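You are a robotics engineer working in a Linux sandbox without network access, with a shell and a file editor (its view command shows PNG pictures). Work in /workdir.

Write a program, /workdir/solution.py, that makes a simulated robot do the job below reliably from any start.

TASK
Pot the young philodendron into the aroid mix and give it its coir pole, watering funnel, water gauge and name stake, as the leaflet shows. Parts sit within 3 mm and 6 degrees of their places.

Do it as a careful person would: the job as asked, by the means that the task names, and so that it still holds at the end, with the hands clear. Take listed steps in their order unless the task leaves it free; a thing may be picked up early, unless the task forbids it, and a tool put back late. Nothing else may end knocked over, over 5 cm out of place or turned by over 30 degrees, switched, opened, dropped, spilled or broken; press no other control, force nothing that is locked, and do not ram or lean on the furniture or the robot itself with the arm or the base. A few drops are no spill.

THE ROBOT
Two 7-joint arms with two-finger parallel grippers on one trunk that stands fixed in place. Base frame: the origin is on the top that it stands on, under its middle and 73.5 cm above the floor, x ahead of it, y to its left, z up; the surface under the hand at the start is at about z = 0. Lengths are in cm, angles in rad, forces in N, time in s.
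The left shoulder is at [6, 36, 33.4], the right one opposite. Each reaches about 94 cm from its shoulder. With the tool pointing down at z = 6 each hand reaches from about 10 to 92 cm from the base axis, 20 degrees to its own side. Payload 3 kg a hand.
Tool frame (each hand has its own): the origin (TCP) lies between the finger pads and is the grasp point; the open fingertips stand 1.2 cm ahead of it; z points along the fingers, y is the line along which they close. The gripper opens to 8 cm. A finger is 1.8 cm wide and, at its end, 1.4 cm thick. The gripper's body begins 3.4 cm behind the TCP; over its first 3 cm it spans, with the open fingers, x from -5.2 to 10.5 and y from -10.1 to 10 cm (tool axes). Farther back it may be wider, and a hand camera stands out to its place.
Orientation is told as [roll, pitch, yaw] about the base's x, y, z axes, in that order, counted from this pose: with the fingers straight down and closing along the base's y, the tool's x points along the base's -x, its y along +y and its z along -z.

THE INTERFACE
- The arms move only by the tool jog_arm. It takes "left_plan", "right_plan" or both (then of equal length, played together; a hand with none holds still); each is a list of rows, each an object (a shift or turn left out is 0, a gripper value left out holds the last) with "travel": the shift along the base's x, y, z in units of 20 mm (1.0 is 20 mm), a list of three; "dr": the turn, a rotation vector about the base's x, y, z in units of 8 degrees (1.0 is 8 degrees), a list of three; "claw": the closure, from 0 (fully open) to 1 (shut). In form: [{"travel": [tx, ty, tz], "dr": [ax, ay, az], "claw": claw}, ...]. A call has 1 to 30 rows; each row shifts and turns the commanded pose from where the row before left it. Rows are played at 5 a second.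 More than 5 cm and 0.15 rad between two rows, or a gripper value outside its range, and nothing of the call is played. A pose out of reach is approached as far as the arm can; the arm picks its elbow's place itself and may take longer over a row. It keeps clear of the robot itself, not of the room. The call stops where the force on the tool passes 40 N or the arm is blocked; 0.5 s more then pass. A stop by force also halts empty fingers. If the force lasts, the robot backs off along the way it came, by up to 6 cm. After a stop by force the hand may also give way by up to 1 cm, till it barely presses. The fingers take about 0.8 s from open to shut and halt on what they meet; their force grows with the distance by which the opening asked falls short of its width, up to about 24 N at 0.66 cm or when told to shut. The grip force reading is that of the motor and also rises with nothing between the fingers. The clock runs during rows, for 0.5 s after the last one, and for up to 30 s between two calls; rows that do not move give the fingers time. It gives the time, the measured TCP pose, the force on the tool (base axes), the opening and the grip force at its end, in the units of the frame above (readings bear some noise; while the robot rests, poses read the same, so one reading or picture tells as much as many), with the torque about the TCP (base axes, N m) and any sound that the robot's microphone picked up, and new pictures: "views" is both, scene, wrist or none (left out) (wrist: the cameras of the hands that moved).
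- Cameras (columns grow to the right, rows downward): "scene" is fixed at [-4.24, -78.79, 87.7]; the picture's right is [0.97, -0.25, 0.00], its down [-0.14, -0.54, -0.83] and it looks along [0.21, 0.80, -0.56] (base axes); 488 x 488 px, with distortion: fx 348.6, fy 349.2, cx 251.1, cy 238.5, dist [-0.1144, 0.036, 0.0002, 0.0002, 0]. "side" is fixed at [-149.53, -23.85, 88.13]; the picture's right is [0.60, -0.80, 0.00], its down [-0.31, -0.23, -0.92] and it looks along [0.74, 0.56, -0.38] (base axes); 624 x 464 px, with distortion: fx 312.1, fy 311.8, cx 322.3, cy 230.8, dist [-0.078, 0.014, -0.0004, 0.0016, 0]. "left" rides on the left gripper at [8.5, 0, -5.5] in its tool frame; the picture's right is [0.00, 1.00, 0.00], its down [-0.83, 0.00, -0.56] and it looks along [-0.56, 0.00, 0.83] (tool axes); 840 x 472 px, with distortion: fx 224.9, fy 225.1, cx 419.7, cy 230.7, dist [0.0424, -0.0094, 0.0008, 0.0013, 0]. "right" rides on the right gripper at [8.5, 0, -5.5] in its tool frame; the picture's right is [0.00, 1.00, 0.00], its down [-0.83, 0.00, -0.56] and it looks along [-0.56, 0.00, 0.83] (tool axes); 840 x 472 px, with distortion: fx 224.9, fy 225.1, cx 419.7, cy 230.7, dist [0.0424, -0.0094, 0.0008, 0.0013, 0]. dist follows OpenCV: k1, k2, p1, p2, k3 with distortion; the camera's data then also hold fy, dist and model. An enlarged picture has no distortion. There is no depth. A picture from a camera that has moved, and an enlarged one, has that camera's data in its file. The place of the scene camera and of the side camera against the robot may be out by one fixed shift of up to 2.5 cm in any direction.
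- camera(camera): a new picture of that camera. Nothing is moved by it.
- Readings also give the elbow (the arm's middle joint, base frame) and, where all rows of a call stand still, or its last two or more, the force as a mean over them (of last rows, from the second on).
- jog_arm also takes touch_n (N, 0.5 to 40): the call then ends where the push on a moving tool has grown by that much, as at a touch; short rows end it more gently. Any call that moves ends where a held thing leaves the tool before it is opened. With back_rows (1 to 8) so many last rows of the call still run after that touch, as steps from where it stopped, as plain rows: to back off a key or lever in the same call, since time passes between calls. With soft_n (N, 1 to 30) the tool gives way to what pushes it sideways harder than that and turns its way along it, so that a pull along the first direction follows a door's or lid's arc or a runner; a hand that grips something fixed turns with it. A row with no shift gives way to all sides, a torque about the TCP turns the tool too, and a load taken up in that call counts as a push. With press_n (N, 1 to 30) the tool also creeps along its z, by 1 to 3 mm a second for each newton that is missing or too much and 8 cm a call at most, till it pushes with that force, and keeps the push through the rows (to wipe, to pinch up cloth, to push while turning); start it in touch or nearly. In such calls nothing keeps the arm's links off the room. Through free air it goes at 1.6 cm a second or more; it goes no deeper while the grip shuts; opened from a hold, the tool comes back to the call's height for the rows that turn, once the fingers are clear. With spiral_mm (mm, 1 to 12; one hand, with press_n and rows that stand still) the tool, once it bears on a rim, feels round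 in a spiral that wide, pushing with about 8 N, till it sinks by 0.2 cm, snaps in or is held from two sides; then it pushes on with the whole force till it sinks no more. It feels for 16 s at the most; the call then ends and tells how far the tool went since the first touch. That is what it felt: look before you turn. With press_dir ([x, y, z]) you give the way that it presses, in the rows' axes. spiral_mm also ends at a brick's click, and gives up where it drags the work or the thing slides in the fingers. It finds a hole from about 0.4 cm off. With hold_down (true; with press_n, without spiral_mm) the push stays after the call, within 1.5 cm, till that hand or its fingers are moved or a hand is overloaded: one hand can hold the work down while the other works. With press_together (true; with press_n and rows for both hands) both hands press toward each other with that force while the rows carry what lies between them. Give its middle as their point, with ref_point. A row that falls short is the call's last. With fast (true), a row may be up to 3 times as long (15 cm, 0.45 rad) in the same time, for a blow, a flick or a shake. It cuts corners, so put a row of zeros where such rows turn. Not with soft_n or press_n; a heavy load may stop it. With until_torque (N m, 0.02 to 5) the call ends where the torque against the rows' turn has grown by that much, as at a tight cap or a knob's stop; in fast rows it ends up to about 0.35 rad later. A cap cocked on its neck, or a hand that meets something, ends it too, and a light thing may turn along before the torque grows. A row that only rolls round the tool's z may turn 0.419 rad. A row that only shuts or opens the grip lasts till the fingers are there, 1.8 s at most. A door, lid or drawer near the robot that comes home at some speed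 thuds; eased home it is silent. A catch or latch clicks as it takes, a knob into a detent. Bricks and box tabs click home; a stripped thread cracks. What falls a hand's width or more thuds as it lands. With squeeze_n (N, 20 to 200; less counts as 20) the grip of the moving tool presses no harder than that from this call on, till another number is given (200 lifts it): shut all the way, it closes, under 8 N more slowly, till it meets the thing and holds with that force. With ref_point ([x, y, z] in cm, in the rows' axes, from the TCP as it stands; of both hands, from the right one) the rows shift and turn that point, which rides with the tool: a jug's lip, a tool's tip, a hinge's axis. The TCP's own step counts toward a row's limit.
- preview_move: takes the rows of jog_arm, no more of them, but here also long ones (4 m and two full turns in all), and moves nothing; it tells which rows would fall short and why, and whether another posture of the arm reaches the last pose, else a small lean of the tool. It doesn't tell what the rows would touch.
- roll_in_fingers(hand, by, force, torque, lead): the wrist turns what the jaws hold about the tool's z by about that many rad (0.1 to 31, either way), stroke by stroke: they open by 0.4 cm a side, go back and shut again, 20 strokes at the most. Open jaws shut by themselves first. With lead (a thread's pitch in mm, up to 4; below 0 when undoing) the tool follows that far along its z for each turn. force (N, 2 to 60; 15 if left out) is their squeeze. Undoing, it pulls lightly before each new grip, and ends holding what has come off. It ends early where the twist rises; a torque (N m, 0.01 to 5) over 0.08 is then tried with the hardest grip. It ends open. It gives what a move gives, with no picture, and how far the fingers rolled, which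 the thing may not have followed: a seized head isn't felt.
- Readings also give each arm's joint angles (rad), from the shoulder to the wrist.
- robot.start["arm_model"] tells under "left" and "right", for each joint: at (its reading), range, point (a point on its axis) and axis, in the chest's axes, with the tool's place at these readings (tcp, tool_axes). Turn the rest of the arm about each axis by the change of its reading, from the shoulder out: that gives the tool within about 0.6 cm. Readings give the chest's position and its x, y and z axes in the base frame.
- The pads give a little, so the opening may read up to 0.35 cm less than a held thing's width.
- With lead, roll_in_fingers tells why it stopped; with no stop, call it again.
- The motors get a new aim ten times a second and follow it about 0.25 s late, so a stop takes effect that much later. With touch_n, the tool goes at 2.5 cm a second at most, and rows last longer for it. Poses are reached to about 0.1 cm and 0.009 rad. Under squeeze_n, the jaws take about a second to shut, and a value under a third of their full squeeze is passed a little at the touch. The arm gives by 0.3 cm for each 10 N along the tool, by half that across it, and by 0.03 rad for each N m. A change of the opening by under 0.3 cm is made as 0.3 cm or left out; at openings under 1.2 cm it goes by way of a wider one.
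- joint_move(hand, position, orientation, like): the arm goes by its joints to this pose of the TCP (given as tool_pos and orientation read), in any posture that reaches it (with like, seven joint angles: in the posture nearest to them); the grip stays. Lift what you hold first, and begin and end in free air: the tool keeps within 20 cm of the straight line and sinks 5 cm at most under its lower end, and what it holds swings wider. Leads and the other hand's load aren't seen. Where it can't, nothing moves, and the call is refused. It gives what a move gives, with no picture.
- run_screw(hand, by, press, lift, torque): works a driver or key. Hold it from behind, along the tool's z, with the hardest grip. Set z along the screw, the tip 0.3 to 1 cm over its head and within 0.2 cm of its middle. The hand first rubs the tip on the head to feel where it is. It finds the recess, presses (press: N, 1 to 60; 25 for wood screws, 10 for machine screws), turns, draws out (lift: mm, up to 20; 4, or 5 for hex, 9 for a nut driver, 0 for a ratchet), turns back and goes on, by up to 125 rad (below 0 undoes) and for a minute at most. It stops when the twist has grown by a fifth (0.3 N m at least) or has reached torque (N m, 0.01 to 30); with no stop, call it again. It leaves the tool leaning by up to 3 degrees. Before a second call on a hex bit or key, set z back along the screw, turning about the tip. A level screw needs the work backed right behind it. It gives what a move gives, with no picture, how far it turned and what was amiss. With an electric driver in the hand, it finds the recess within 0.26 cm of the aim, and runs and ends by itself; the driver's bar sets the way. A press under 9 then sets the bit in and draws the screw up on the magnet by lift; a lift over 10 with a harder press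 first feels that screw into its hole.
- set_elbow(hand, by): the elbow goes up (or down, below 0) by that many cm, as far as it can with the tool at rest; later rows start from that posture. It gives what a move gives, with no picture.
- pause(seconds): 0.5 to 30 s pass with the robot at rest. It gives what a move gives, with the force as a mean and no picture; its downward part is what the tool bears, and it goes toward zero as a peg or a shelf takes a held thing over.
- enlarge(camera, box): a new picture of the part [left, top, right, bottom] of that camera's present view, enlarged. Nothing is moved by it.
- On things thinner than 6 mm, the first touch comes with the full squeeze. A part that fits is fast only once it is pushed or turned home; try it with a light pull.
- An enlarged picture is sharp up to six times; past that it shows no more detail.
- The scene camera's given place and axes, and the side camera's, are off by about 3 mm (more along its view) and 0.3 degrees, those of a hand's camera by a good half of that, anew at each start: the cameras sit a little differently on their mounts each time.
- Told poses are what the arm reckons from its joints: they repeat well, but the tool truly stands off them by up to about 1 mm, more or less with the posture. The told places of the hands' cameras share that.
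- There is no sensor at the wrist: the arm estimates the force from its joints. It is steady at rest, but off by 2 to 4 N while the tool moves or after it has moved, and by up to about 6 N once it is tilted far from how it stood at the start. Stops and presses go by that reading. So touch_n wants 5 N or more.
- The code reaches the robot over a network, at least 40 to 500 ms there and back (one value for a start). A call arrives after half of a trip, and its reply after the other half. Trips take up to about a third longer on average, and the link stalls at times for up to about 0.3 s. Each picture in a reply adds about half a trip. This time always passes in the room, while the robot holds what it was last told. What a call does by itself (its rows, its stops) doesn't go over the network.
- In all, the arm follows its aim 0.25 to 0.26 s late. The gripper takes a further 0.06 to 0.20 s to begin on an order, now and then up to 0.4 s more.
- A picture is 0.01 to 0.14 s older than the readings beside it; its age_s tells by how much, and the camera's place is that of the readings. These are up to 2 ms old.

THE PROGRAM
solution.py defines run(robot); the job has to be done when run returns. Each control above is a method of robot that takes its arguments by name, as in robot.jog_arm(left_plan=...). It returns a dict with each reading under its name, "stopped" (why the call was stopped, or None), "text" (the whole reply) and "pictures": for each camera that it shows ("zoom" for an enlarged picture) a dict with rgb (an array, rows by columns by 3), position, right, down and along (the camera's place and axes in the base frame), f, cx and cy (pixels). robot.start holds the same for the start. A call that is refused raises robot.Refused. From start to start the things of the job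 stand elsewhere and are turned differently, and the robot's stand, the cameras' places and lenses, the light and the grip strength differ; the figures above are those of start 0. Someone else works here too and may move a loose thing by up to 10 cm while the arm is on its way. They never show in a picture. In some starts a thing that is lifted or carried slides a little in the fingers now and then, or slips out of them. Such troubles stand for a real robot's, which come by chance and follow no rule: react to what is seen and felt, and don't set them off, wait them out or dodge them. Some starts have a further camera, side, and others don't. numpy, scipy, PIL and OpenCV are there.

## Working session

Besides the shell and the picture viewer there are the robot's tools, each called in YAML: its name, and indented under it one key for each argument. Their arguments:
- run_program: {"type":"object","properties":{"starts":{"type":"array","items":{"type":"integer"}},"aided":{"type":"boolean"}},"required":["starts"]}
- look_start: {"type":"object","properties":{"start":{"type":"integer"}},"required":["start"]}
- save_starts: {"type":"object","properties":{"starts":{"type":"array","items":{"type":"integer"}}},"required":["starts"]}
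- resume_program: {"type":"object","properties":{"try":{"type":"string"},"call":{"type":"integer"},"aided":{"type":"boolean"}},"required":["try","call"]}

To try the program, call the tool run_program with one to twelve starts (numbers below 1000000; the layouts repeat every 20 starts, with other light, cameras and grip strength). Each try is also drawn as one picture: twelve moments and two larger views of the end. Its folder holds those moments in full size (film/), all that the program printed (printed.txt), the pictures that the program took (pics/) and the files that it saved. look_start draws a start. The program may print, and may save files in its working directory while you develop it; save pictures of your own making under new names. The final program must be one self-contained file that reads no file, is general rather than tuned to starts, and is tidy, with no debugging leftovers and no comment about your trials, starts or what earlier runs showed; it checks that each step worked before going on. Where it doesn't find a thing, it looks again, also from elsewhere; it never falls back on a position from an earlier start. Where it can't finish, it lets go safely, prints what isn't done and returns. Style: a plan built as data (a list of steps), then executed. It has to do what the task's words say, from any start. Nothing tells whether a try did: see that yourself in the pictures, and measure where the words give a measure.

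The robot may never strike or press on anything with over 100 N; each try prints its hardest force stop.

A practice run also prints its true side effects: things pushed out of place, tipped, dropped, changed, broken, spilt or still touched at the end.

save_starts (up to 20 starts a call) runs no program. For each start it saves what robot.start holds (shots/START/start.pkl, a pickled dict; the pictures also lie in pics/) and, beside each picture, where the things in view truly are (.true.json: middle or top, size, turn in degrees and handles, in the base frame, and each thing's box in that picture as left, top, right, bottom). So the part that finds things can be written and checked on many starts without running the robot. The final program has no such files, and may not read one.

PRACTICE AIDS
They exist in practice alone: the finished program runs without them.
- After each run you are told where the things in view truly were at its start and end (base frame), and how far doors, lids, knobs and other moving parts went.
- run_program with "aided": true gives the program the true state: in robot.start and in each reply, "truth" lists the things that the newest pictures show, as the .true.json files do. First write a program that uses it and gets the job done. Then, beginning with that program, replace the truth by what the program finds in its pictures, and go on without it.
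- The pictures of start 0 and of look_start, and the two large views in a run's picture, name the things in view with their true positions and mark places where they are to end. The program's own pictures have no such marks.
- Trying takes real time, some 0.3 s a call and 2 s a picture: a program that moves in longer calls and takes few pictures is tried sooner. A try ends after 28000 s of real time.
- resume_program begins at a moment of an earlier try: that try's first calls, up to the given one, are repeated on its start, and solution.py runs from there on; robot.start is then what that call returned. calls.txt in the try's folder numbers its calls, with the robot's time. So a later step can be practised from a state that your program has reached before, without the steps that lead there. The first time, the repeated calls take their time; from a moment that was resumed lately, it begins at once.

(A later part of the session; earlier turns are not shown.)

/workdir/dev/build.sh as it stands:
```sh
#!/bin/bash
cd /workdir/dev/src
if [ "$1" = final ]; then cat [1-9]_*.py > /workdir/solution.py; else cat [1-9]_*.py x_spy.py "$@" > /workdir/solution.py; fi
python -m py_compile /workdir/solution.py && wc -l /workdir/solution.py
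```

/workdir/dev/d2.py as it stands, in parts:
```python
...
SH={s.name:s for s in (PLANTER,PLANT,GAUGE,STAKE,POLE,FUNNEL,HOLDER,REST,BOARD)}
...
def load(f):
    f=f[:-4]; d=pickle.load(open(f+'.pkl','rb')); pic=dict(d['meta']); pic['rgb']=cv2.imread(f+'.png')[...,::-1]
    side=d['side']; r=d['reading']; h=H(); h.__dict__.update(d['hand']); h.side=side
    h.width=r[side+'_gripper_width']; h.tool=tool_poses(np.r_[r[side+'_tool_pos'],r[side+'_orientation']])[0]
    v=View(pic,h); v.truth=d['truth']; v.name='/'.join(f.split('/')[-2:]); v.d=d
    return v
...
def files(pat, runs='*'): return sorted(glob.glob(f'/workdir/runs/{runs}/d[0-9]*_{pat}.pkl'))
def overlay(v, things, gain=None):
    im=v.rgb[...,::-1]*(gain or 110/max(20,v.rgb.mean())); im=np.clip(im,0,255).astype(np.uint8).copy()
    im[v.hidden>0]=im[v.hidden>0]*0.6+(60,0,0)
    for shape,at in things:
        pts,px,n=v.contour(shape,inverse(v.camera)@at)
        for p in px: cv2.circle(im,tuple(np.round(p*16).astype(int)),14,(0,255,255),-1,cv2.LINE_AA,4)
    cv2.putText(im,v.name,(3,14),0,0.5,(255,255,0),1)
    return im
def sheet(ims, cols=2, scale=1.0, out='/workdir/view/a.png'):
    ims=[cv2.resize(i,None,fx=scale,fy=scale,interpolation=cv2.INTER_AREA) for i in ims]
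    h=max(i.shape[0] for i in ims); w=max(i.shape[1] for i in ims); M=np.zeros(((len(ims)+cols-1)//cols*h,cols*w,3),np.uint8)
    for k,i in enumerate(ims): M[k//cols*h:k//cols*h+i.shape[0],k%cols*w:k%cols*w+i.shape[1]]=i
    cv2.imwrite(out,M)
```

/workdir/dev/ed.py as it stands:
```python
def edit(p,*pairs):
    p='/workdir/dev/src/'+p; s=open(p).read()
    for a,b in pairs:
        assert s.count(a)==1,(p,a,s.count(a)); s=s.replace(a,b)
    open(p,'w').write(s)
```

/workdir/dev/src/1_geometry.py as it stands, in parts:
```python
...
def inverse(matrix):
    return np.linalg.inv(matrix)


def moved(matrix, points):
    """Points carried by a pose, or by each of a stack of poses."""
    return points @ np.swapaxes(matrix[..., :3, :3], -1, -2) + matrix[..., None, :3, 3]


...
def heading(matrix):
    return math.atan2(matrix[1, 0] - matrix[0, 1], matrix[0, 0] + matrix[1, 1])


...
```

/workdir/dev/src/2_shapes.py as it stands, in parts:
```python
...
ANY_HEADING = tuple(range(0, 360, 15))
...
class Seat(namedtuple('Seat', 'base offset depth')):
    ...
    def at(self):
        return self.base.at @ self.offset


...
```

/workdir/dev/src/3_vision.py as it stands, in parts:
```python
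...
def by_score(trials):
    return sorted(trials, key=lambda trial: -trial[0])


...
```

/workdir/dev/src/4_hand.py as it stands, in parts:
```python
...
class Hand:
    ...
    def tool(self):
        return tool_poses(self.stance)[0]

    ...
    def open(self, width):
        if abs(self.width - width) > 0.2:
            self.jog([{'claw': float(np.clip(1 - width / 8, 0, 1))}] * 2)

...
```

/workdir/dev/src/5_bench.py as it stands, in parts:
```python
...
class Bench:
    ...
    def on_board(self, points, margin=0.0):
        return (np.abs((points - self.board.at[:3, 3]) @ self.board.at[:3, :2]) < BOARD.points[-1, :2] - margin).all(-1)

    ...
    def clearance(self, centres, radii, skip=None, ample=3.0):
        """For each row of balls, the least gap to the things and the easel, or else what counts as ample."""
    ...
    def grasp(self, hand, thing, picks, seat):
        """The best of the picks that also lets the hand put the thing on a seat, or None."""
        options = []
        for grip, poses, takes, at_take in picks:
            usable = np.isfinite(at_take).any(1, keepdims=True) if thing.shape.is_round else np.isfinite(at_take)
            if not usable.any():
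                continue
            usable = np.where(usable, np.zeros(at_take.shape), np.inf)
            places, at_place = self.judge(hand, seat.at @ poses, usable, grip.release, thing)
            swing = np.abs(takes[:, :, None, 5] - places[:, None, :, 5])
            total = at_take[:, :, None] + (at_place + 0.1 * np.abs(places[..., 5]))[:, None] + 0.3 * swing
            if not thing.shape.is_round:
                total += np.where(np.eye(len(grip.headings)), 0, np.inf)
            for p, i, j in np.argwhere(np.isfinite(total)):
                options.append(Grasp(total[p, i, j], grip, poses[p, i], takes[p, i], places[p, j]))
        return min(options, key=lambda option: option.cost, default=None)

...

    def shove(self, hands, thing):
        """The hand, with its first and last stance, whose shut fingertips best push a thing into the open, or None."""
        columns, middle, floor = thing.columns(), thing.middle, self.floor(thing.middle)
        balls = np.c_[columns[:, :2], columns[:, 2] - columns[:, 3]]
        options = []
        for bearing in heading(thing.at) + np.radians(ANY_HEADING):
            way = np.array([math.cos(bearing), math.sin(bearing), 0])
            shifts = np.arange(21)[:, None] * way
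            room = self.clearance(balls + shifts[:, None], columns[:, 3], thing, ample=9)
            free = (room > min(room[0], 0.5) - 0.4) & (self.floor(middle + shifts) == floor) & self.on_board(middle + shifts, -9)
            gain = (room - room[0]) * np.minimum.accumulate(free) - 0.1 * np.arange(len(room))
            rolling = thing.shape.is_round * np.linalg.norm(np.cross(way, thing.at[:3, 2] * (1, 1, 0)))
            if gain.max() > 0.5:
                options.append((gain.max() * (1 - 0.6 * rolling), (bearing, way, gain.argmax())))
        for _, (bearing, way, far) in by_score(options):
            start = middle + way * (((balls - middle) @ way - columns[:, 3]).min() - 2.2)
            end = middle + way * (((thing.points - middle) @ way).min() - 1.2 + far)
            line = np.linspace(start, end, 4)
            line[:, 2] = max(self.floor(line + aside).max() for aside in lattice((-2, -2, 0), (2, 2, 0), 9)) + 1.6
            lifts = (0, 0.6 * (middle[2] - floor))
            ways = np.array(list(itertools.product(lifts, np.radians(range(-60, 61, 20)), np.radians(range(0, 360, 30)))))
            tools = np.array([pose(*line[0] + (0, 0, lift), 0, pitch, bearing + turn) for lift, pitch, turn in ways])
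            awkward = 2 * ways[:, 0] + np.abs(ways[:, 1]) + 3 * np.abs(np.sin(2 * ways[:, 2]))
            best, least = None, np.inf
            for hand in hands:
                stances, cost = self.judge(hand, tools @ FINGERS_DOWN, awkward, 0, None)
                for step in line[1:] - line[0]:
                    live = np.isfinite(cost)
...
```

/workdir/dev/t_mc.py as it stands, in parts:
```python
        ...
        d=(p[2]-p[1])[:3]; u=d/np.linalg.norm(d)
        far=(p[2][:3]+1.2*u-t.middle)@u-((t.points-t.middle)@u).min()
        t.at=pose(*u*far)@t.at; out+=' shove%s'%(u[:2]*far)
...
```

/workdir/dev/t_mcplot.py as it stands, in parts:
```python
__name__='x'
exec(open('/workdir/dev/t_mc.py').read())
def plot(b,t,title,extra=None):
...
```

```bash
cd /workdir; python - <<'E'
exec(open('dev/ed.py').read())
s=open('dev/src/5_bench.py').read()
old=s[s.index("    def shove(self"):s.index("            line = np.linspace(start, end, 4)")]
edit('5_bench.py',(old,'''    def slides(self, thing):
        """Bearings, with a first and a last point for the fingertips, that push a thing to where a hand has room."""
        columns = thing.columns()
        balls, radii = np.c_[columns[:, :2], columns[:, 2] - columns[:, 3]], columns[:, 3]
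        middle = np.average(balls, 0, radii ** 3)
        floor = self.floor(middle)
        across = np.cross(thing.at[:3, 2], (0, 0, 1))
        hand = middle + np.outer(np.arange(-9, 10, 3), across) + (0, 0, 3)
        options = []
        for bearing in heading(thing.at) + np.radians(ANY_HEADING):
            way = np.array([math.cos(bearing), math.sin(bearing), 0])
            shifts = np.arange(21)[:, None] * way
            ends = middle + shifts
            room = self.clearance(balls + shifts[:, None], radii, thing, ample=9)
            free = (room > min(room[0], 0.5) - 0.4) & (self.floor(ends + 3 * way) == floor) & self.on_board(ends, -9)
            room += 2 * self.clearance(hand + shifts[:, None], np.full(len(hand), 2.0), thing, ample=4)
            gain = (room - room[0]) * np.minimum.accumulate(free) - 0.1 * np.arange(len(room))
            skin = thing.shape.skin() @ thing.at[:3, :3].T + thing.at[:3, 3] - middle
            front = (skin @ way)[np.linalg.norm(np.cross(skin, way), axis=1) < 1.5].min(initial=0)
            start = middle + way * (((balls - middle) @ way - radii).min() - 2.2)
            rolling = thing.shape.is_round * abs(way @ across)
            if gain.max() > 0.5:
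                options.append((gain.max() * (1 - 0.6 * rolling), (bearing, start, ends[gain.argmax()] + way * (front - 1.2))))
        return [option for _, option in by_score(options)]

    def shove(self, hands, thing):
        """The hand, with its first and last stance, whose shut fingertips best push a thing into the open, or None."""
        for bearing, start, end in self.slides(thing):
'''),
("lifts = (0, 0.6 * (middle[2] - floor))","lifts = (0, 0.6 * (start[2] - self.floor(thing.middle)))"),
("skin = thing.shape.skin() @ thing.at[:3, :3].T + thing.at[:3, 3] - middle\n            front","front"),
("        options = []\n        for bearing in heading","        skin = moved(thing.at, thing.shape.skin()) - middle\n        options = []\n        for bearing in heading"))
s=open('dev/t_mc.py').read()
s=s.replace("far=(p[2][:3]+1.2*u-t.middle)@u-((t.points-t.middle)@u).min()","sk=moved(t.at,t.shape.skin())-p[2][:3]; far=1.2-(sk@u)[np.abs(np.cross(sk,u)[:,2])<1.5].min()")
open('dev/t_mc.py','w').write(s)
E
(KS=[1] timeout 500 python dev/t_mc.py 16 17 21 23 24 25 32 35 37 38 $(seq 41 50) > /tmp/a.txt & timeout 500 python dev/t_mc.py $(seq 51 90) > /tmp/b.txt; wait); cat /tmp/a.txt; grep -v ": FIT" /tmp/b.txt
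```

```text
16 s10 water gaug tilt93 at[23.5 22.9] ax38 gap0.2: shove[2.8 1.2] NONE 15s
17 s16 water gaug tilt93 at[ 5.  33.8] ax-136 gap0.8: shove[-14.5 -13.8] shove[-2.6 -1.4] NONE 15s
21 s6 water gaug tilt93 at[ 1.5 28.4] ax-75 gap2.8: shove[  2.8 -10.6] FIT 8s
23 s0 water gaug tilt93 at[16.1 23.3] ax52 gap2.6: shove[-8.8 -6.6] FIT 7s
24 s6 water gaug tilt93 at[ 0.6 22.4] ax-31 gap2.9: shove[11.5 -3.3] FIT 8s
25 s10 water gaug tilt93 at[12.7 30.8] ax87 gap2.0: shove[ 0.5 10. ] FIT 7s
32 s3 water gaug tilt93 at[12.8  2.5] ax151 gap2.1: shove[ 1.4 -1.4] stop93(-2>-2) FIT 19s
35 s2 water gaug tilt93 at[11.4 -1.6] ax15 gap0.1: NONE 12s
37 s3 water gaug tilt93 at[16.3  9.2] ax28 gap0.2: shove[-4.1  4.4] FIT 10s
38 s4 water gaug tilt93 at[ 0.9 31.7] ax-71 gap2.4: shove[  5.2 -15.1] stop93(-13>-13) FIT 21s
41 s13 water gaug tilt93 at[-7.1 15.9] ax51 gap3.0: FIT 1s
42 s1 water gaug tilt93 at[-6.8 12.4] ax-16 gap3.0: shove[-4.8  1.3] stop93(-8>-8) FIT 13s
43 s10 water gaug tilt93 at[-6.8 10.7] ax8 gap3.0: shove[5.4 7.2] FIT 14s
44 s13 water gaug tilt93 at[ 4.9 27.5] ax-88 gap0.5: FIT 3s
45 s18 water gaug tilt93 at[ 3.2 11.7] ax-54 gap1.9: shove[-3.6  4.8] stop93(12>12) FIT 16s
46 s10 water gaug tilt93 at[ 7.8 13.4] ax-155 gap3.0: stop93(-12>-12) FIT 12s
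47 s1 water gaug tilt0 at[ 7.  40.1] ax0 gap3.0: FIT 2s
48 s2 water gaug tilt93 at[16. 27.] ax-50 gap3.0: FIT 2s
49 s0 water gaug tilt0 at[12.5 36. ] ax0 gap3.0: FIT 2s
50 s15 water gaug tilt0 at[11.6 -3.8] ax0 gap3.0: FIT 1s
51 s18 funnel tilt78 at[ -2.9 -14.6] ax89 gap2.5: stop78(27>27) stop0(-3>75) FIT 17s
52 s19 third pole tilt90 at[  5.8 -22.3] ax34 gap0.7: stop0(-30>60) FIT 2s
54 s6 water gaug tilt93 at[-1.3 35.1] ax32 gap0.4: stop93(-13>-13) FIT 8s
56 s0 funnel tilt180 at[  8.2 -21. ] ax-142 gap3.0: stop112(-30>38) stop0(-18>60) FIT 4s
57 s1 third pole tilt90 at[ 14.7 -21.7] ax-23 gap2.8: stop0(-15>75) FIT 2s
61 s8 name stake tilt90 at[ 1.2 19.3] ax-76 gap3.0: stop90(15>15) stop0(45>-45) FIT 5s
62 s8 third pole tilt90 at[ -5.1 -32.5] ax-47 gap3.0: stop0(-30>60) FIT 2s
63 s9 third pole tilt90 at[10.2 11.3] ax166 gap3.0: shove[ 3.9 -1. ] stop90(10>10) stop0(-20>70) FIT 15s
65 s3 philodendr tilt86 at[-11.5  -1.8] ax92 gap0.0: NONE 16s
66 s18 funnel tilt180 at[ -3.8 -32.3] ax-110 gap3.0: stop112(-35>26) stop0(-18>60) FIT 5s
67 s15 name stake tilt90 at[11.7 28.1] ax119 gap0.2: shove[ 3.4 12.1] stop0(-25>65) FIT 3s
68 s9 third pole tilt90 at[ 12.5 -36.1] ax-114 gap2.8: shove[3.3 7.3] stop0(-19>70) FIT 7s
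69 s1 third pole tilt90 at[ 13.3 -17.9] ax3 gap3.0: stop15(30>-46) FIT 4s
70 s12 name stake tilt90 at[-4.1 20.6] ax27 gap3.0: stop0(50>-40) FIT 1s
71 s19 water gaug tilt93 at[ 6.2 38.2] ax-122 gap2.4: stop93(12>12) FIT 10s
72 s19 funnel tilt78 at[ -4.8 -23.8] ax-50 gap3.0: stop0(-23>55) FIT 3s
74 s3 funnel tilt180 at[  8.2 -27.2] ax-92 gap3.0: stop112(-30>31) stop0(-18>60) FIT 6s
77 s1 funnel tilt180 at[ -6.1 -37. ] ax134 gap3.0: stop112(-30>38) stop0(-18>60) FIT 6s
78 s8 philodendr tilt72 at[ 9.6 19.8] ax-24 gap1.7: stop0(0>70) FIT 2s
79 s2 funnel tilt180 at[  3.2 -38. ] ax14 gap3.0: stop112(-30>38) stop0(-18>60) FIT 6s
80 s18 third pole tilt90 at[ -1.  -14.9] ax15 gap3.0: shove[-10.    0.1] stop90(15>15) FIT 20s
81 s1 name stake tilt90 at[ 8.3 38. ] ax-115 gap1.2: stop0(-15>75) FIT 1s
82 s19 third pole tilt90 at[ 10.7 -35.9] ax33 gap3.0: stop0(-30>60) FIT 3s
83 s6 third pole tilt90 at[  4.9 -28.2] ax-121 gap0.0: shove[-13.  -12.5] NONE 9s
85 s0 funnel tilt180 at[ -3.3 -21.3] ax57 gap3.0: stop112(-30>31) stop0(-18>60) FIT 5s
86 s19 third pole tilt90 at[  6.  -20.8] ax-113 gap3.0: stop15(30>-46) FIT 4s
87 s12 third pole tilt90 at[ -2.6 -30.7] ax69 gap3.0: stop0(-25>65) FIT 3s
88 s10 philodendr tilt70 at[ 3.5 19.3] ax-84 gap2.6: stop0(-4>65) FIT 1s
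90 s13 name stake tilt90 at[ 5.4 30.6] ax168 gap0.3: stop90(10>10) stop0(35>-55) FIT 2s
```

```bash
cd /workdir; python - <<'E'
exec(open('dev/ed.py').read())
edit('5_bench.py',('''            gain = (room - room[0])''','''            room -= np.linalg.norm(np.maximum(0, np.abs(moved(inverse(self.board.at), ends)[:, :2] + (0, 2)) - (36, 4)), axis=1)
            gain = (room - room[0])'''))
E
(KS=[1] timeout 500 python dev/t_mc.py 16 17 32 35 38 42 45 > /tmp/a.txt & timeout 500 python dev/t_mc.py 63 65 67 68 80 83 > /tmp/b.txt; wait); cat /tmp/a.txt; grep -v ": FIT" /tmp/b.txt
cat > dev/src/x_cfg.py <<'E'

DROP_PARTS = ['philodendron']
SKIP = ['water gauge', 'name stake', 'first pole section', 'second pole section', 'third pole section', 'funnel']
SEED = 'a'
E
dev/build.sh x_cfg.py x_drop.py
```

```text
16 s10 water gaug tilt93 at[23.5 22.9] ax38 gap0.2: shove[-2.8 -1.2] shove[5.5 7.2] FIT 16s
17 s16 water gaug tilt93 at[ 5.  33.8] ax-136 gap0.8: shove[ -9.4 -15.4] stop93(-12>-12) FIT 16s
32 s3 water gaug tilt93 at[12.8  2.5] ax151 gap2.1: shove[ 1.  -1.7] NONE 14s
35 s2 water gaug tilt93 at[11.4 -1.6] ax15 gap0.1: NONE 6s
38 s4 water gaug tilt93 at[ 0.9 31.7] ax-71 gap2.4: shove[  1. -14.] stop93(18>18) FIT 19s
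42 s1 water gaug tilt93 at[-6.8 12.4] ax-16 gap3.0: shove[-4.8  1.3] stop93(-8>-8) FIT 12s
45 s18 water gaug tilt93 at[ 3.2 11.7] ax-54 gap1.9: shove[-3.6  4.8] stop93(12>12) FIT 15s
63 s9 third pole tilt90 at[10.2 11.3] ax166 gap3.0: shove[-4.1  6.9] stop0(-20>70) FIT 9s
65 s3 philodendr tilt86 at[-11.5  -1.8] ax92 gap0.0: shove[1.  0.2] NONE 23s
67 s15 name stake tilt90 at[11.7 28.1] ax119 gap0.2: shove[ 3.4 12.1] stop0(-25>65) FIT 3s
68 s9 third pole tilt90 at[ 12.5 -36.1] ax-114 gap2.8: shove[-1.3 13.9] stop15(35>-40) FIT 9s
80 s18 third pole tilt90 at[ -1.  -14.9] ax15 gap3.0: shove[-9.  0.] stop90(15>15) FIT 19s
83 s6 third pole tilt90 at[  4.9 -28.2] ax-121 gap0.0: shove[-8.6 -8.3] stop90(-5>-5) FIT 17s
1831 /workdir/solution.py
```

run_program:
  starts: [1,2,4,13,3,6]
  aided: true

```text
start 1: the program ran to its end; ended at 595 s after 385 calls; force stops 0; side effects: none; picture: runs/031_start1/film.png
truly, at the start (base frame, cm): young philodendron middle [31.9, 11.8, 8.5], turned 131.0 degrees; coir pole section middle [50.7, -14.9, 5.4], turned 141.0 degrees; coir pole section middle [48.8, -35.4, 5.4], turned 96.0 degrees; coir pole section middle [47.9, -27.5, 5.4], turned -80.0 degrees; watering funnel middle [29.8, -46.4, 3.3], turned -129.0 degrees; water gauge middle [42.0, 25.0, 4.8], turned -133.0 degrees; bamboo name stake middle [43.1, 18.5, 4.9], turned -90.0 degrees; leaflet middle [65.6, -12.7, 13.3], turned -88.0 degrees; glazed planter middle [35.0, -11.5, 6.4], turned -90.0 degrees; work board middle [36.2, -11.5, 1.8], turned -90.0 degrees
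truly, at the end (base frame, cm): young philodendron middle [30.0, -11.2, 14.1], turned -89.0 degrees; coir pole section middle [50.7, -14.9, 5.4], turned 141.0 degrees; coir pole section middle [48.8, -35.4, 5.4], turned 96.0 degrees; coir pole section middle [47.9, -27.5, 5.4], turned -80.0 degrees; watering funnel middle [29.8, -46.4, 3.3], turned -129.0 degrees; water gauge middle [42.0, 25.0, 4.8], turned -133.0 degrees; bamboo name stake middle [43.1, 18.5, 4.9], turned -90.0 degrees
5 troubles; Not fitted: water gauge, name stake, first pole section, second pole section, third pole section, funnel. calls 385 t 595.4 cpu 68

start 2: the program ran to its end; ended at 477 s after 259 calls; force stops 0; side effects: none; picture: runs/031_start2/film.png
truly, at the start (base frame, cm): young philodendron middle [32.2, 15.8, 8.5], turned 23.0 degrees; coir pole section middle [41.5, -15.9, 5.4], turned 136.0 degrees; coir pole section middle [40.3, -39.2, 5.4], turned 17.0 degrees; coir pole section middle [48.6, -7.5, 5.4], turned -130.0 degrees; watering funnel middle [38.2, -28.6, 3.3], turned -143.0 degrees; water gauge middle [46.6, 23.4, 4.8], turned 75.0 degrees; bamboo name stake middle [43.1, 28.5, 4.9], turned -90.0 degrees; leaflet middle [66.2, -6.4, 13.3], turned -89.0 degrees; glazed planter middle [35.0, -1.5, 6.4], turned -90.0 degrees; work board middle [36.2, -1.5, 1.8], turned -90.0 degrees
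truly, at the end (base frame, cm): young philodendron middle [30.0, -1.2, 14.1], turned -91.0 degrees; coir pole section middle [41.5, -15.9, 5.4], turned 136.0 degrees; coir pole section middle [40.3, -39.2, 5.4], turned 17.0 degrees; coir pole section middle [48.6, -7.5, 5.4], turned -130.0 degrees; watering funnel middle [38.2, -28.6, 3.3], turned -143.0 degrees; water gauge middle [46.5, 28.2, 1.9], turned -8.0 degrees; bamboo name stake middle [43.1, 28.5, 4.9], turned -90.0 degrees
2 troubles; Not fitted: water gauge, name stake, first pole section, second pole section, third pole section, funnel. calls 259 t 476.5 cpu 39

start 4: the program ran to its end; ended at 692 s after 372 calls; force stops 0; side effects: none; picture: runs/031_start4/film.png
truly, at the start (base frame, cm): young philodendron middle [46.4, 13.9, 8.5], turned 1.0 degrees; coir pole section middle [32.9, -17.0, 5.4], turned -77.0 degrees; coir pole section middle [33.8, -25.2, 5.4], turned 16.0 degrees; coir pole section middle [42.0, -17.9, 5.4], turned 78.0 degrees; watering funnel middle [45.6, -37.3, 3.3], turned 95.0 degrees; water gauge middle [33.4, 36.5, 4.8], turned -26.0 degrees; bamboo name stake middle [43.1, 28.5, 4.9], turned -90.0 degrees; leaflet middle [64.4, 0.0, 13.3], turned -90.0 degrees; glazed planter middle [35.0, -1.5, 6.4], turned -90.0 degrees; work board middle [36.2, -1.5, 1.8], turned -90.0 degrees
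truly, at the end (base frame, cm): young philodendron middle [30.6, -37.5, 8.5], turned -14.0 degrees; coir pole section middle [32.9, -17.0, 5.4], turned -77.0 degrees; coir pole section middle [33.8, -25.2, 5.4], turned 16.0 degrees; coir pole section middle [42.0, -17.9, 5.4], turned 78.0 degrees; watering funnel middle [45.6, -37.3, 3.3], turned 95.0 degrees; water gauge middle [33.4, 36.5, 4.8], turned -26.0 degrees; bamboo name stake middle [43.1, 28.5, 4.9], turned -90.0 degrees
9 troubles; Not fitted: philodendron, water gauge, name stake, first pole section, second pole section, third pole section, funnel. calls 372 t 692.4 cpu 121

start 13: the program ran to its end; ended at 468 s after 294 calls; force stops 0; side effects: none; picture: runs/031_start13/film.png
truly, at the start (base frame, cm): young philodendron middle [34.6, 18.6, 8.5], turned 175.0 degrees; coir pole section middle [48.3, -6.3, 5.4], turned -107.0 degrees; coir pole section middle [47.0, -24.8, 5.4], turned -174.0 degrees; coir pole section middle [47.6, -15.2, 5.4], turned 172.0 degrees; watering funnel middle [50.8, -32.0, 3.3], turned -14.0 degrees; water gauge middle [34.4, 34.2, 4.8], turned -16.0 degrees; bamboo name stake middle [43.1, 28.5, 4.9], turned -90.0 degrees; leaflet middle [66.0, -6.5, 13.3], turned -90.0 degrees; glazed planter middle [35.0, -1.5, 6.4], turned -90.0 degrees; work board middle [36.2, -1.5, 1.8], turned -90.0 degrees
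truly, at the end (base frame, cm): young philodendron middle [30.0, -1.2, 14.1], turned -89.0 degrees; coir pole section middle [48.3, -6.3, 5.4], turned -107.0 degrees; coir pole section middle [47.0, -24.8, 5.4], turned -174.0 degrees; coir pole section middle [47.6, -15.2, 5.4], turned 172.0 degrees; watering funnel middle [50.8, -32.0, 3.3], turned -14.0 degrees; water gauge middle [34.4, 34.2, 4.8], turned -16.0 degrees; bamboo name stake middle [43.1, 28.5, 4.9], turned -90.0 degrees
4 troubles; Not fitted: water gauge, name stake, first pole section, second pole section, third pole section, funnel. calls 294 t 468.2 cpu 51

start 3: the program ran to its end; ended at 280 s after 159 calls; force stops 0; side effects: none; picture: runs/031_start3/film.png
truly, at the start (base frame, cm): young philodendron middle [35.5, 21.1, 8.5], turned -88.0 degrees; coir pole section middle [34.0, -11.8, 5.4], turned -117.0 degrees; coir pole section middle [25.3, -29.7, 5.4], turned -21.0 degrees; coir pole section middle [44.8, -15.1, 5.4], turned -92.0 degrees; watering funnel middle [41.1, -28.1, 3.3], turned -152.0 degrees; water gauge middle [46.7, 17.0, 4.8], turned -168.0 degrees; bamboo name stake middle [38.1, 33.5, 4.9], turned -90.0 degrees; leaflet middle [60.1, 13.0, 13.3], turned -89.0 degrees; glazed planter middle [30.0, 3.5, 6.4], turned -90.0 degrees
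truly, at the end (base frame, cm): young philodendron middle [25.0, 3.8, 14.1], turned -90.0 degrees; coir pole section middle [34.0, -11.8, 5.4], turned -117.0 degrees; coir pole section middle [25.3, -29.7, 5.4], turned -21.0 degrees; coir pole section middle [44.8, -15.1, 5.4], turned -92.0 degrees; watering funnel middle [41.1, -28.1, 3.3], turned -152.0 degrees; water gauge middle [46.7, 17.0, 4.8], turned -168.0 degrees; bamboo name stake middle [38.1, 33.5, 4.9], turned -90.0 degrees
2 troubles; Not fitted: water gauge, name stake, first pole section, second pole section, third pole section, funnel. calls 159 t 279.8 cpu 21

start 6: the program ran to its end; ended at 911 s after 493 calls; force stops 1, the hardest at 40 N; side effects: none; picture: runs/031_start6/film.png
truly, at the start (base frame, cm): young philodendron middle [31.6, 25.4, 8.5], turned -109.0 degrees; coir pole section middle [37.6, -15.0, 5.4], turned -110.0 degrees; coir pole section middle [31.7, -27.0, 5.4], turned -177.0 degrees; coir pole section middle [49.6, -15.5, 5.4], turned -43.0 degrees; watering funnel middle [42.7, -29.3, 3.3], turned -134.0 degrees; water gauge middle [36.8, 36.7, 4.8], turned 123.0 degrees; bamboo name stake middle [43.1, 33.5, 4.9], turned -90.0 degrees; leaflet middle [65.7, 3.4, 13.3], turned -93.0 degrees; glazed planter middle [35.0, 3.5, 6.4], turned -90.0 degrees; work board middle [36.2, 3.5, 1.8], turned -90.0 degrees
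truly, at the end (base frame, cm): young philodendron middle [43.7, -1.7, 4.7], turned 6.0 degrees; coir pole section middle [37.6, -15.0, 5.4], turned -110.0 degrees; coir pole section middle [31.7, -27.0, 5.4], turned -177.0 degrees; coir pole section middle [49.6, -15.5, 5.4], turned -43.0 degrees; watering funnel middle [42.7, -29.3, 3.3], turned -134.0 degrees; water gauge middle [36.8, 36.7, 4.8], turned 123.0 degrees; bamboo name stake middle [43.1, 33.5, 4.9], turned -90.0 degrees
3 troubles; Not fitted: philodendron, water gauge, name stake, first pole section, second pole section, third pole section, funnel. calls 493 t 911.3 cpu 201
```

```bash
cd /workdir; for s in 1 2 4 13 6; do echo == $s; grep -h -E "GRASP|SHOVE|PRINT|HELD|LOWER|>> heard" runs/031_start$s/log.txt | cut -c1-175; done
```

```text
== 1
[18 p3] GRASP 0s left philodendron tilt 0 at [31.78 11.77  8.45] grip 0 [31. 12. 15.] [ 0. 10. 54.] -> planter0 [ 30. -12.  20.] [  -0.   10. -168.]
[26 p4] PRINT philodendron: it is no longer where it was
[36 p5] GRASP 0s left philodendron tilt 0 at [39.1  17.52  8.45] grip 0 [39. 18. 15.] [ 0. 10. 52.] -> planter0 [ 30. -12.  20.] [  -0.   10. -168.]
[55 p9] HELD slid -0.03 err [-0.05  0.06 -0.08] tilt 1.2/1 yaw 124.5/126.0
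[60 p9] PRINT DEV dropped philodendron [32.79 -2.69 27.85]
[60 p9] PRINT philodendron: the left hand was stopped: the held thing left the tool
[149 p20] GRASP 2s left philodendron tilt 87 at [41.15 10.27  4.85] grip 3 [40. 11.  4.] [  19.  -21. -150.] -> board0 [35.  8.  8.] [   0.   65. -159.]
[165 p21] PRINT philodendron: something is in the way of the fingers
[176 p22] GRASP 2s left philodendron tilt 87 at [41.17 10.32  4.61] grip 3 [40. 11.  4.] [  22.  -25. -153.] -> board0 [35.  8.  8.] [   0.   60. -162.]
[186 p23] PRINT philodendron: something is in the way of the fingers
[215 p26] GRASP 2s right philodendron tilt 84 at [41.28 10.46  4.76] grip 3 [40. 11.  4.] [ 20. -13. 212.] -> board0 [35.  8.  8.] [  0.  70. 199.]
[236 p29] HELD slid 0.00 err [ 0.17 -1.14 -0.37] tilt 87.1/98 yaw 1.2/-49.0
[242 p30] HELD slid 0.00 err [ 0.95 -0.51 -0.6 ] tilt 0.1/12 yaw 3.5/-30.0
[246 p30] LOWER philodendron gap 0.01 [-0.05 -0.  ]
[258 p31] GRASP 2s right philodendron tilt 84 at [37.61 11.79  4.92] grip 3 [37. 12.  4.] [ 11.  -9. 241.] -> board0 [ 28. -29.   8.] [  0.  75. -82.]
[279 p34] HELD slid 0.00 err [ 1.08 -1.11 -0.25] tilt 87.1/94 yaw 24.8/-24.0
[287 p35] HELD slid 0.00 err [ 1.39  0.53 -0.7 ] tilt 0.1/5 yaw 67.7/32.0
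[292 p35] LOWER philodendron gap -0.34 [0.05 0.03]
[301 p36] GRASP 1s right philodendron tilt 0 at [ 28.07 -32.46   8.45] grip 2 [ 29. -32.  15.] [  0.  50. -57.] -> board0 [ 30. -29.  15.] [  0.  50. -57.]
[320 p40] HELD slid -0.04 err [-0.27 -0.2   0.05] tilt 4.2/1 yaw 17.5/20.0
[325 p41] HELD slid 0.12 err [-0.32 -0.32 -0.12] tilt 0.8/4 yaw 21.5/23.0
[330 p41] LOWER philodendron gap -0.08 [-0.07  0.01]
[339 p42] GRASP 1s left philodendron tilt 0 at [ 29.75 -28.81   8.45] grip 0 [ 30. -28.  15.] [  0.  10. -57.] -> planter0 [ 30. -12.  20.] [  -0.   10. -168.]
[362 p46] HELD slid -0.06 err [-0.06  0.06 -0.06] tilt 1.2/1 yaw 15.4/18.0
[370 p48] HELD slid -0.03 err [ 0.03  0.07 -0.06] tilt 0.5/1 yaw -90.3/-89.0
[375 p48] LOWER philodendron gap -0.02 [-0.03 -0.08]
[385 p49] PRINT Not fitted: water gauge, name stake, first pole section, second pole section, third pole section, funnel.
== 2
[19 p3] GRASP 0s left philodendron tilt 0 at [32.03 15.81  8.46] grip 0 [33. 16. 15.] [ -0.  10. -54.] -> planter0 [30. -2. 20.] [  -0.   10. -168.]
[38 p7] HELD slid -0.15 err [ 0.03  0.06 -0.02] tilt 1.7/2 yaw 17.9/20.0
[42 p7]    >> heard: thud
[43 p7] PRINT DEV dropped philodendron [31.24  6.41 27.61]
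[43 p7] PRINT philodendron: the left hand was stopped: the held thing left the tool
[133 p18] GRASP 2s right philodendron tilt 86 at [39.48 20.66  4.8 ] grip 3 [39. 19.  4.] [-13. -10. 193.] -> board0 [ 30. -38.   8.] [  -0.   75. -113.]
[153 p21] HELD slid 0.00 err [-0.52  1.16 -0.2 ] tilt 86.5/95 yaw -113.5/-82.0
[161 p22] HELD slid 0.00 err [-0.87  0.87 -0.38] tilt 0.2/8 yaw -67.8/-21.0
[166 p22] LOWER philodendron gap 0.06 [-0.06 -0.02]
[175 p23] GRASP 1s right philodendron tilt 0 at [ 28.83 -40.41   8.45] grip 2 [ 29. -40.  15.] [ -0.  50. -97.] -> board0 [36. 16. 15.] [ -0.  50. -97.]
[194 p27] HELD slid 0.00 err [-0.47  0.1   0.06] tilt 4.4/0 yaw -22.9/-20.0
[201 p28] HELD slid -0.07 err [-0.56  0.11  0.08] tilt 0.6/5 yaw -18.9/-18.0
[206 p28] LOWER philodendron gap 0.13 [-0.05 -0.01]
[217 p29] GRASP 0s left philodendron tilt 0 at [36.18 15.89  8.45] grip 0 [37. 16. 15.] [  -0.   10. -100.] -> planter0 [30. -2. 20.] [   0.   10. -168.]
[236 p33] HELD slid -0.09 err [-0.06  0.14 -0.  ] tilt 1.3/1 yaw -26.8/-25.0
[244 p35] HELD slid -0.03 err [-0.04  0.14 -0.08] tilt 0.6/1 yaw -90.0/-90.0
[249 p35] LOWER philodendron gap 0.01 [-0.01 -0.05]
[259 p36] PRINT Not fitted: water gauge, name stake, first pole section, second pole section, third pole section, funnel.
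== 4
[18 p3] GRASP 0s left philodendron tilt 0 at [46.37 14.08  8.45] grip 0 [47. 14. 15.] [  0.  10. -77.] -> planter0 [30. -2. 20.] [  -0.   10. -168.]
[37 p7] HELD slid -0.04 err [-0.05  0.02 -0.  ] tilt 1.5/1 yaw -5.0/-4.0
[41 p7]    >> heard: thud
[42 p7] PRINT DEV dropped philodendron [39.74  7.34 27.73]
[42 p7] PRINT philodendron: the left hand was stopped: the held thing left the tool
[73 p11] GRASP 3s None
[73 p11] SHOVE 7s philodendron [50.88  8.1   4.82] None
[73 p11] PRINT philodendron: no hand can take it there
[80 p12] GRASP 3s None
[80 p12] SHOVE 7s philodendron [50.91  8.1   4.8 ] None
[80 p12] PRINT philodendron: no hand can take it there
[87 p13] GRASP 3s None
[87 p13] SHOVE 7s philodendron [50.79  8.07  4.6 ] None
[87 p13] PRINT philodendron: no hand can take it there
[94 p14] GRASP 2s None
[94 p14] SHOVE 2s philodendron [50.83  8.11  4.64] ('left', array([53.68, -1.75,  3.83]), array([   0.,   40., -160.]), array([49.18, 10.84,  3.83]))
[99 p14] PRINT philodendron: the left hand was stopped: stopped in row 9 (left hand): the force on the tool changed by as much as was asked; the commanded pose now lies on the
[127 p17] GRASP 3s None
[127 p17] SHOVE 3s philodendron [50.92  8.07  4.68] ('left', array([53.97, -1.7 ,  3.8 ]), array([   0.,   40., -159.]), array([49.61,  9.69,  3.8 ]))
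[132 p17] PRINT philodendron: the left hand was stopped: stopped in row 8 (left hand): the force on the tool changed by as much as was asked; the commanded pose now lies on th
[142 p18] GRASP 3s None
[142 p18] SHOVE 4s philodendron [51.22  8.43  4.75] ('left', array([48.95, -0.78,  3.79]), array([ 0., 20., 30.]), array([48.92, 19.12,  3.79]))
[157 p19] GRASP 4s right philodendron tilt 87 at [48.75 22.12  4.47] grip 3 [49. 21.  4.] [ 18.  -1. 192.] -> board25 [36. 16.  9.] [ 15.  60. 236.]
[179 p22] HELD slid 0.00 err [-0.13  0.33 -0.43] tilt 85.8/88 yaw -108.4/-78.0
[185 p23] HELD slid 0.00 err [-0.07  0.53 -0.26] tilt 24.8/27 yaw -63.7/-43.0
[190 p23] LOWER philodendron gap -0.18 [0.04 0.1 ]
[220 p26] GRASP 2s right philodendron tilt 86 at [35.83 23.41  4.76] grip 3 [37. 23.  4.] [  1. -11. 251.] -> board0 [ 31. -37.   8.] [   0.   75. -110.]
[236 p28] PRINT philodendron: something is in the way of the fingers
[250 p29] GRASP 2s right philodendron tilt 86 at [36.32 23.07  4.7 ] grip 3 [37. 23.  4.] [  0. -11. 251.] -> board0 [ 31. -37.   8.] [   0.   75. -110.]
[270 p32] HELD slid 0.00 err [-1.77  0.13 -0.52] tilt 86.4/96 yaw -51.7/-20.0
[278 p33] HELD slid 0.00 err [-1.55  0.96 -0.49] tilt 0.3/10 yaw -49.4/-14.0
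[283 p33] LOWER philodendron gap 0.07 [-0.05  0.01]
[292 p34] GRASP 1s right philodendron tilt 0 at [ 29.15 -40.79   8.45] grip 2 [ 30. -41.  15.] [ -0.  50. -94.] -> board0 [ 30. -37.  15.] [ -0.  50. -94.]
[311 p38] HELD slid -0.03 err [-0.38  0.07  0.09] tilt 4.2/0 yaw -19.1/-16.0
[316 p39] HELD slid 0.03 err [-0.38 -0.03 -0.08] tilt 0.5/5 yaw -15.6/-13.0
[321 p39] LOWER philodendron gap 0.06 [ 0.04 -0.01]
[330 p40] GRASP 1s right philodendron tilt 0 at [ 28.15 -37.48   8.45] grip 2 [ 29. -37.  15.] [ -0.  50. -90.] -> board0 [ 30. -37.  15.] [ -0.  50. -90.]
[349 p44] HELD slid 0.09 err [-0.42  0.02 -0.07] tilt 3.9/1 yaw -15.5/-14.0
[356 p45] HELD slid 0.07 err [-0.58 -0.08 -0.13] tilt 0.3/6 yaw -11.6/-11.0
[361 p45] LOWER philodendron gap -0.04 [0.01 0.04]
[363 p45] PRINT HOPELESS philodendron the philodendron could not be fitted
[372 p45] PRINT Not fitted: philodendron, water gauge, name stake, first pole section, second pole section, third pole section, funnel.
== 13
[18 p3] GRASP 0s left philodendron tilt 0 at [34.47 18.5   8.46] grip 0 [34. 18. 15.] [-0. 10. 98.] -> planter0 [30. -2. 20.] [  -0.   10. -168.]
[38 p7] HELD slid -0.07 err [-0.03 -0.02 -0.05] tilt 1.5/1 yaw 170.0/172.0
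[42 p7]    >> heard: thud
[43 p7] PRINT DEV dropped philodendron [31.1   3.29 27.11]
[43 p7] PRINT philodendron: the left hand was stopped: the held thing left the tool
[132 p18] GRASP 2s right philodendron tilt 87 at [23.8  16.42  4.71] grip 3 [25. 17.  4.] [ -7. -17. 284.] -> board0 [ 30. -22.   8.] [ -0.  70. -72.]
[148 p20] PRINT philodendron: something is in the way of the fingers
[178 p23] GRASP 2s right philodendron tilt 86 at [23.48 16.57  4.37] grip 3 [25. 17.  4.] [ -7. -16. 279.] -> board0 [ 30. -22.   8.] [ -0.  70. -77.]
[194 p25] PRINT philodendron: something is in the way of the fingers
[207 p26] GRASP 2s right philodendron tilt 86 at [23.21 16.56  4.4 ] grip 3 [25. 16.  4.] [  0. -11. 271.] -> board0 [ 30. -22.   8.] [  0.  75. -89.]
[226 p29] HELD slid 0.00 err [-1.01 -0.45 -0.29] tilt 88.2/95 yaw -35.9/0.0
[235 p30] HELD slid 0.00 err [-1.1   0.37 -0.39] tilt 0.3/7 yaw -44.4/1.0
[240 p30] LOWER philodendron gap -0.03 [-0.01  0.01]
[249 p31] GRASP 1s left philodendron tilt 0 at [ 29.77 -24.54   8.46] grip 0 [ 30. -24.  15.] [ -0.  10. -76.] -> planter0 [30. -2. 20.] [  -0.   10. -168.]
[272 p35] HELD slid 0.00 err [-0.12  0.07 -0.09] tilt 1.0/1 yaw -4.0/-2.0
[280 p37] HELD slid -0.00 err [ 0.04  0.12 -0.06] tilt 0.4/1 yaw -90.1/-89.0
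[284 p37] LOWER philodendron gap -0.03 [-0.   -0.06]
[294 p38] PRINT Not fitted: water gauge, name stake, first pole section, second pole section, third pole section, funnel.
== 6
[19 p3] GRASP 1s right philodendron tilt 0 at [31.67 25.32  8.45] grip 0 [32. 25. 15.] [  0.  10. 173.] -> planter0 [30.  3. 20.] [ -0.  10. 192.]
[52 p9] HELD slid -0.05 err [ 0.    0.03 -0.06] tilt 1.1/1 yaw -113.9/-112.0
[56 p9]    >> heard: thud
[57 p9] PRINT DEV dropped philodendron [30.86 11.17 27.73]
[57 p9] PRINT philodendron: the right hand was stopped: the held thing left the tool
[117 p16] GRASP 3s None
[117 p16] SHOVE 6s philodendron [27.45 10.07  4.99] ('left', array([19.25,  4.21,  4.09]), array([   0.,   40., -203.]), array([29.06, 11.66,  4.09]))
[185 p23] GRASP 3s None
[185 p23] SHOVE 10s philodendron [33.19 13.72  4.75] ('right', array([25.96, 19.16,  3.9 ]), array([ 0., 40., 68.]), array([42.13, 12.72,  3.9 ]))
[230 p27] GRASP 3s None
[230 p27] SHOVE 9s philodendron [40.44 12.85  4.71] ('left', array([50.85,  7.93,  3.83]), array([  0.,  20., -17.]), array([46.39,  9.3 ,  3.83]))
[263 p30] GRASP 3s None
[263 p30] SHOVE 7s philodendron [38.51 13.11  5.07] ('left', array([33.21, 21.68,  4.18]), array([ 0., 40., 69.]), array([42.41, 10.12,  4.18]))
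[296 p33] GRASP 3s None
[296 p33] SHOVE 7s philodendron [38.67 13.02  5.29] ('left', array([33.26, 21.53,  4.32]), array([ 0., 40., 69.]), array([42.6 , 10.03,  4.32]))
[311 p34] GRASP 3s None
[311 p34] SHOVE 5s philodendron [39.9  11.15  4.67] ('left', array([38.34, 20.49,  3.84]), array([ 0., 40., 22.]), array([45.57,  2.8 ,  3.84]))
[326 p35] GRASP 3s None
[326 p35] SHOVE 3s philodendron [41.78 10.45  4.62] ('left', array([41.18, 20.31,  3.8 ]), array([-0., 40., 43.]), array([43.92,  8.5 ,  3.8 ]))
[341 p36] GRASP 3s None
[341 p36] SHOVE 3s philodendron [42.11  7.23  4.73] ('left', array([41.28, 17.18,  3.86]), array([ 0., 40., 43.]), array([43.33,  8.01,  3.86]))
[375 p39] GRASP 3s None
[375 p39] SHOVE 2s philodendron [42.49  3.7   4.72] ('left', array([46.45, 12.19,  3.85]), array([ -0.,  40., -11.]), array([43.94, -0.43,  3.85]))
[409 p42] GRASP 3s None
[409 p42] SHOVE 2s philodendron [43.17  1.45  4.71] ('left', array([45.94, 11.22,  3.8 ]), array([-0., 40., 20.]), array([44.65,  3.67,  3.8 ]))
[476 p49] GRASP 3s None
[476 p49] SHOVE 3s philodendron [43.91 -0.3   4.69] ('left', array([47.16,  9.44,  3.84]), array([ 0., 40., 15.]), array([45.23,  2.32,  3.84]))
[484 p49] PRINT HOPELESS philodendron the philodendron could not be fitted
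[493 p49] PRINT Not fitted: philodendron, water gauge, name stake, first pole section, second pole section, third pole section, funnel.
```

```bash
cd /workdir; dev/L 031_start1 157 168 | cut -c1-150; dev/L 031_start1 228 252 | cut -c1-150;  dev/L 031_start13 141 149 | cut -c1-150; cat > dev/t_tmp.py <<'E'
exec(open('/workdir/dev/d2.py').read())
ims=[]
for run,ns in (('031_start1',(21,28,29,30)),('031_start13',(20,29))):
  for f in files('*',run):
    if int(f.split('/')[-1][1:4]) in ns:
        v=load(f); L=v.hand.load
        th=[(SH[L[0]],v.hand.tool@L[1])] if L else [(SH[n],at) for n,at,d,fit in v.d['bench'] if 'phil' in n]
        ims.append(overlay(v,th))
sheet(ims,2,0.75)
E
python dev/t_tmp.py
```

```text
[164 p21] SIGHT philodendron True [34.88  6.34  2.77] err [ 0.12 -0.11 -0.15] tilt 86.8/87 yaw 1.8/-48.0 
[165 p21] jog l 6 [40.93 13.12  7.71] [  21.7  -20.5 -150. ] w 3.64 F [-3.4, 0.4, 3.5] stopped in row 5 (left hand): the force on the tool changed by 
[165 p21] PRINT philodendron: something is in the way of the fingers
[167 p21] jog l 8 [41.44 16.12 12.96] [  22.4  -20.4 -150.2] w 3.64 F [-3.5, 0.0, 2.6] 
[228 p27] SIGHT philodendron True [34.85  6.5   2.72] err [ 0.   -0.02 -0.15] tilt 86.4/87 yaw 1.5/-48.0 
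[229 p27] jog r 6 [40.56 12.49  6.37] [  22.7  -15.1 -149.2] w 3.64 F [0.1, 2.4, 0.5] 
[231 p28] SIGHT philodendron True [34.95  6.39  2.75] err [ 0.11 -0.04 -0.16] tilt 87.0/88 yaw 1.5/-48.0 
[232 p28] jog r 6 [40.52 11.09  3.7 ] [  24.3  -15.1 -148.1] w 3.64 F [2.6, 1.2, -0.1] 
[233 p28] jog r 4 [40.52 11.1   3.7 ] [  24.3  -15.1 -148.3] w 0.6 F [1.8, -0.3, -0.3] 
[234 p28] jog r 6 [40.58 11.1   7.2 ] [  24.4  -15.2 -148.3] w 0.56 F [-0.7, 0.3, -2.5] 
[236 p29]     held fit 0.24 foot [0.15 0.   0.14] swing 3.2 before err [ 0.17 -1.14 -0.37] tilt 87.1/98 yaw 1.2/-49.0
[236 p29] HELD slid 0.00 err [ 0.17 -1.14 -0.37] tilt 87.1/98 yaw 1.2/-49.0
[238 p29] jog r 5 [40.6  11.12 12.97] [  24.4  -15.2 -148.3] w 0.56 F [0.0, 0.6, -2.7] 
[239 p29] jog r 22 [34.84  7.89 12.97] [   0.6   70.2 -160.5] w 0.56 F [-1.0, 4.2, -2.9] 
[240 p29] jog r 1 [34.81  7.84 11.45] [   0.3   70.2 -161.3] w 0.56 F [-2.9, 1.5, -1.7] 
[242 p30]     held fit 0.30 foot [0.46 0.   0.7 ] swing 10.1 before err [ 0.95 -0.51 -0.6 ] tilt 0.1/12 yaw 3.5/-30.0
[242 p30] HELD slid 0.00 err [ 0.95 -0.51 -0.6 ] tilt 0.1/12 yaw 3.5/-30.0
[243 p30] jog r 5 [34.89  7.85  8.78] [   0.4   70.2 -160.7] w 0.56 F [-0.7, 2.9, -2.2] 
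[245 p30] jog r 1 [34.78  7.88  8.81] [  -1.    70.4 -162.5] w 0.56 F [0.1, 3.0, -3.2] 
[246 p30] jog r 10 [34.78  7.83  8.23] [  -1.    70.6 -162.5] w 0.54 F [-1.1, 2.1, -3.3] stopped in row 7 (right hand): the force on the tool changed 
[246 p30] LOWER philodendron gap 0.01 [-0.05 -0.  ]
[247 p30] jog r 2 [34.79  7.85  8.23] [  -0.7   70.5 -162.3] w 4.96 F [-1.1, 2.5, -3.8] 
[248 p30] jog r 8 [29.38  6.04 10.19] [  -0.8   70.5 -162.4] w 4.96 F [-0.9, 3.8, -2.1] 
[250 p30] jog r 5 [29.35  6.   17.65] [  -0.4   70.3 -161.9] w 4.96 F [-0.9, 2.2, -3.3] 
[251 p30] jog r 30 [ 35.23 -35.73  17.7 ] [-0.1 23.1 65. ] w 4.96 F [-2.7, 1.5, 0.4] 
[252 p30] jog r 15 [ 38.05 -56.01  17.73] [-0.1  0.4  0.1] w 4.96 F [-2.1, 2.0, -0.9] 
[144 p19] SIGHT philodendron True [26.49  9.46  2.85] err [ 0.04  0.07 -0.03] tilt 87.3/88 yaw -25.5/9.0 
[145 p19] jog r 6 [25.23 17.66  6.63] [ -8.5 -16.9 -75.7] w 3.59 F [0.5, -0.9, 1.8] 
[147 p20] SIGHT philodendron True [26.36  9.47  3.05] err [0.03 0.06 0.02] tilt 88.5/88 yaw -26.5/8.0 
[148 p20] jog r 5 [25.21 17.41  6.  ] [ -8.1 -17.4 -75.8] w 3.59 F [-1.4, -0.2, 3.7] stopped in row 3 (right hand): the force on the tool changed by a
[148 p20] PRINT philodendron: something is in the way of the fingers
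```

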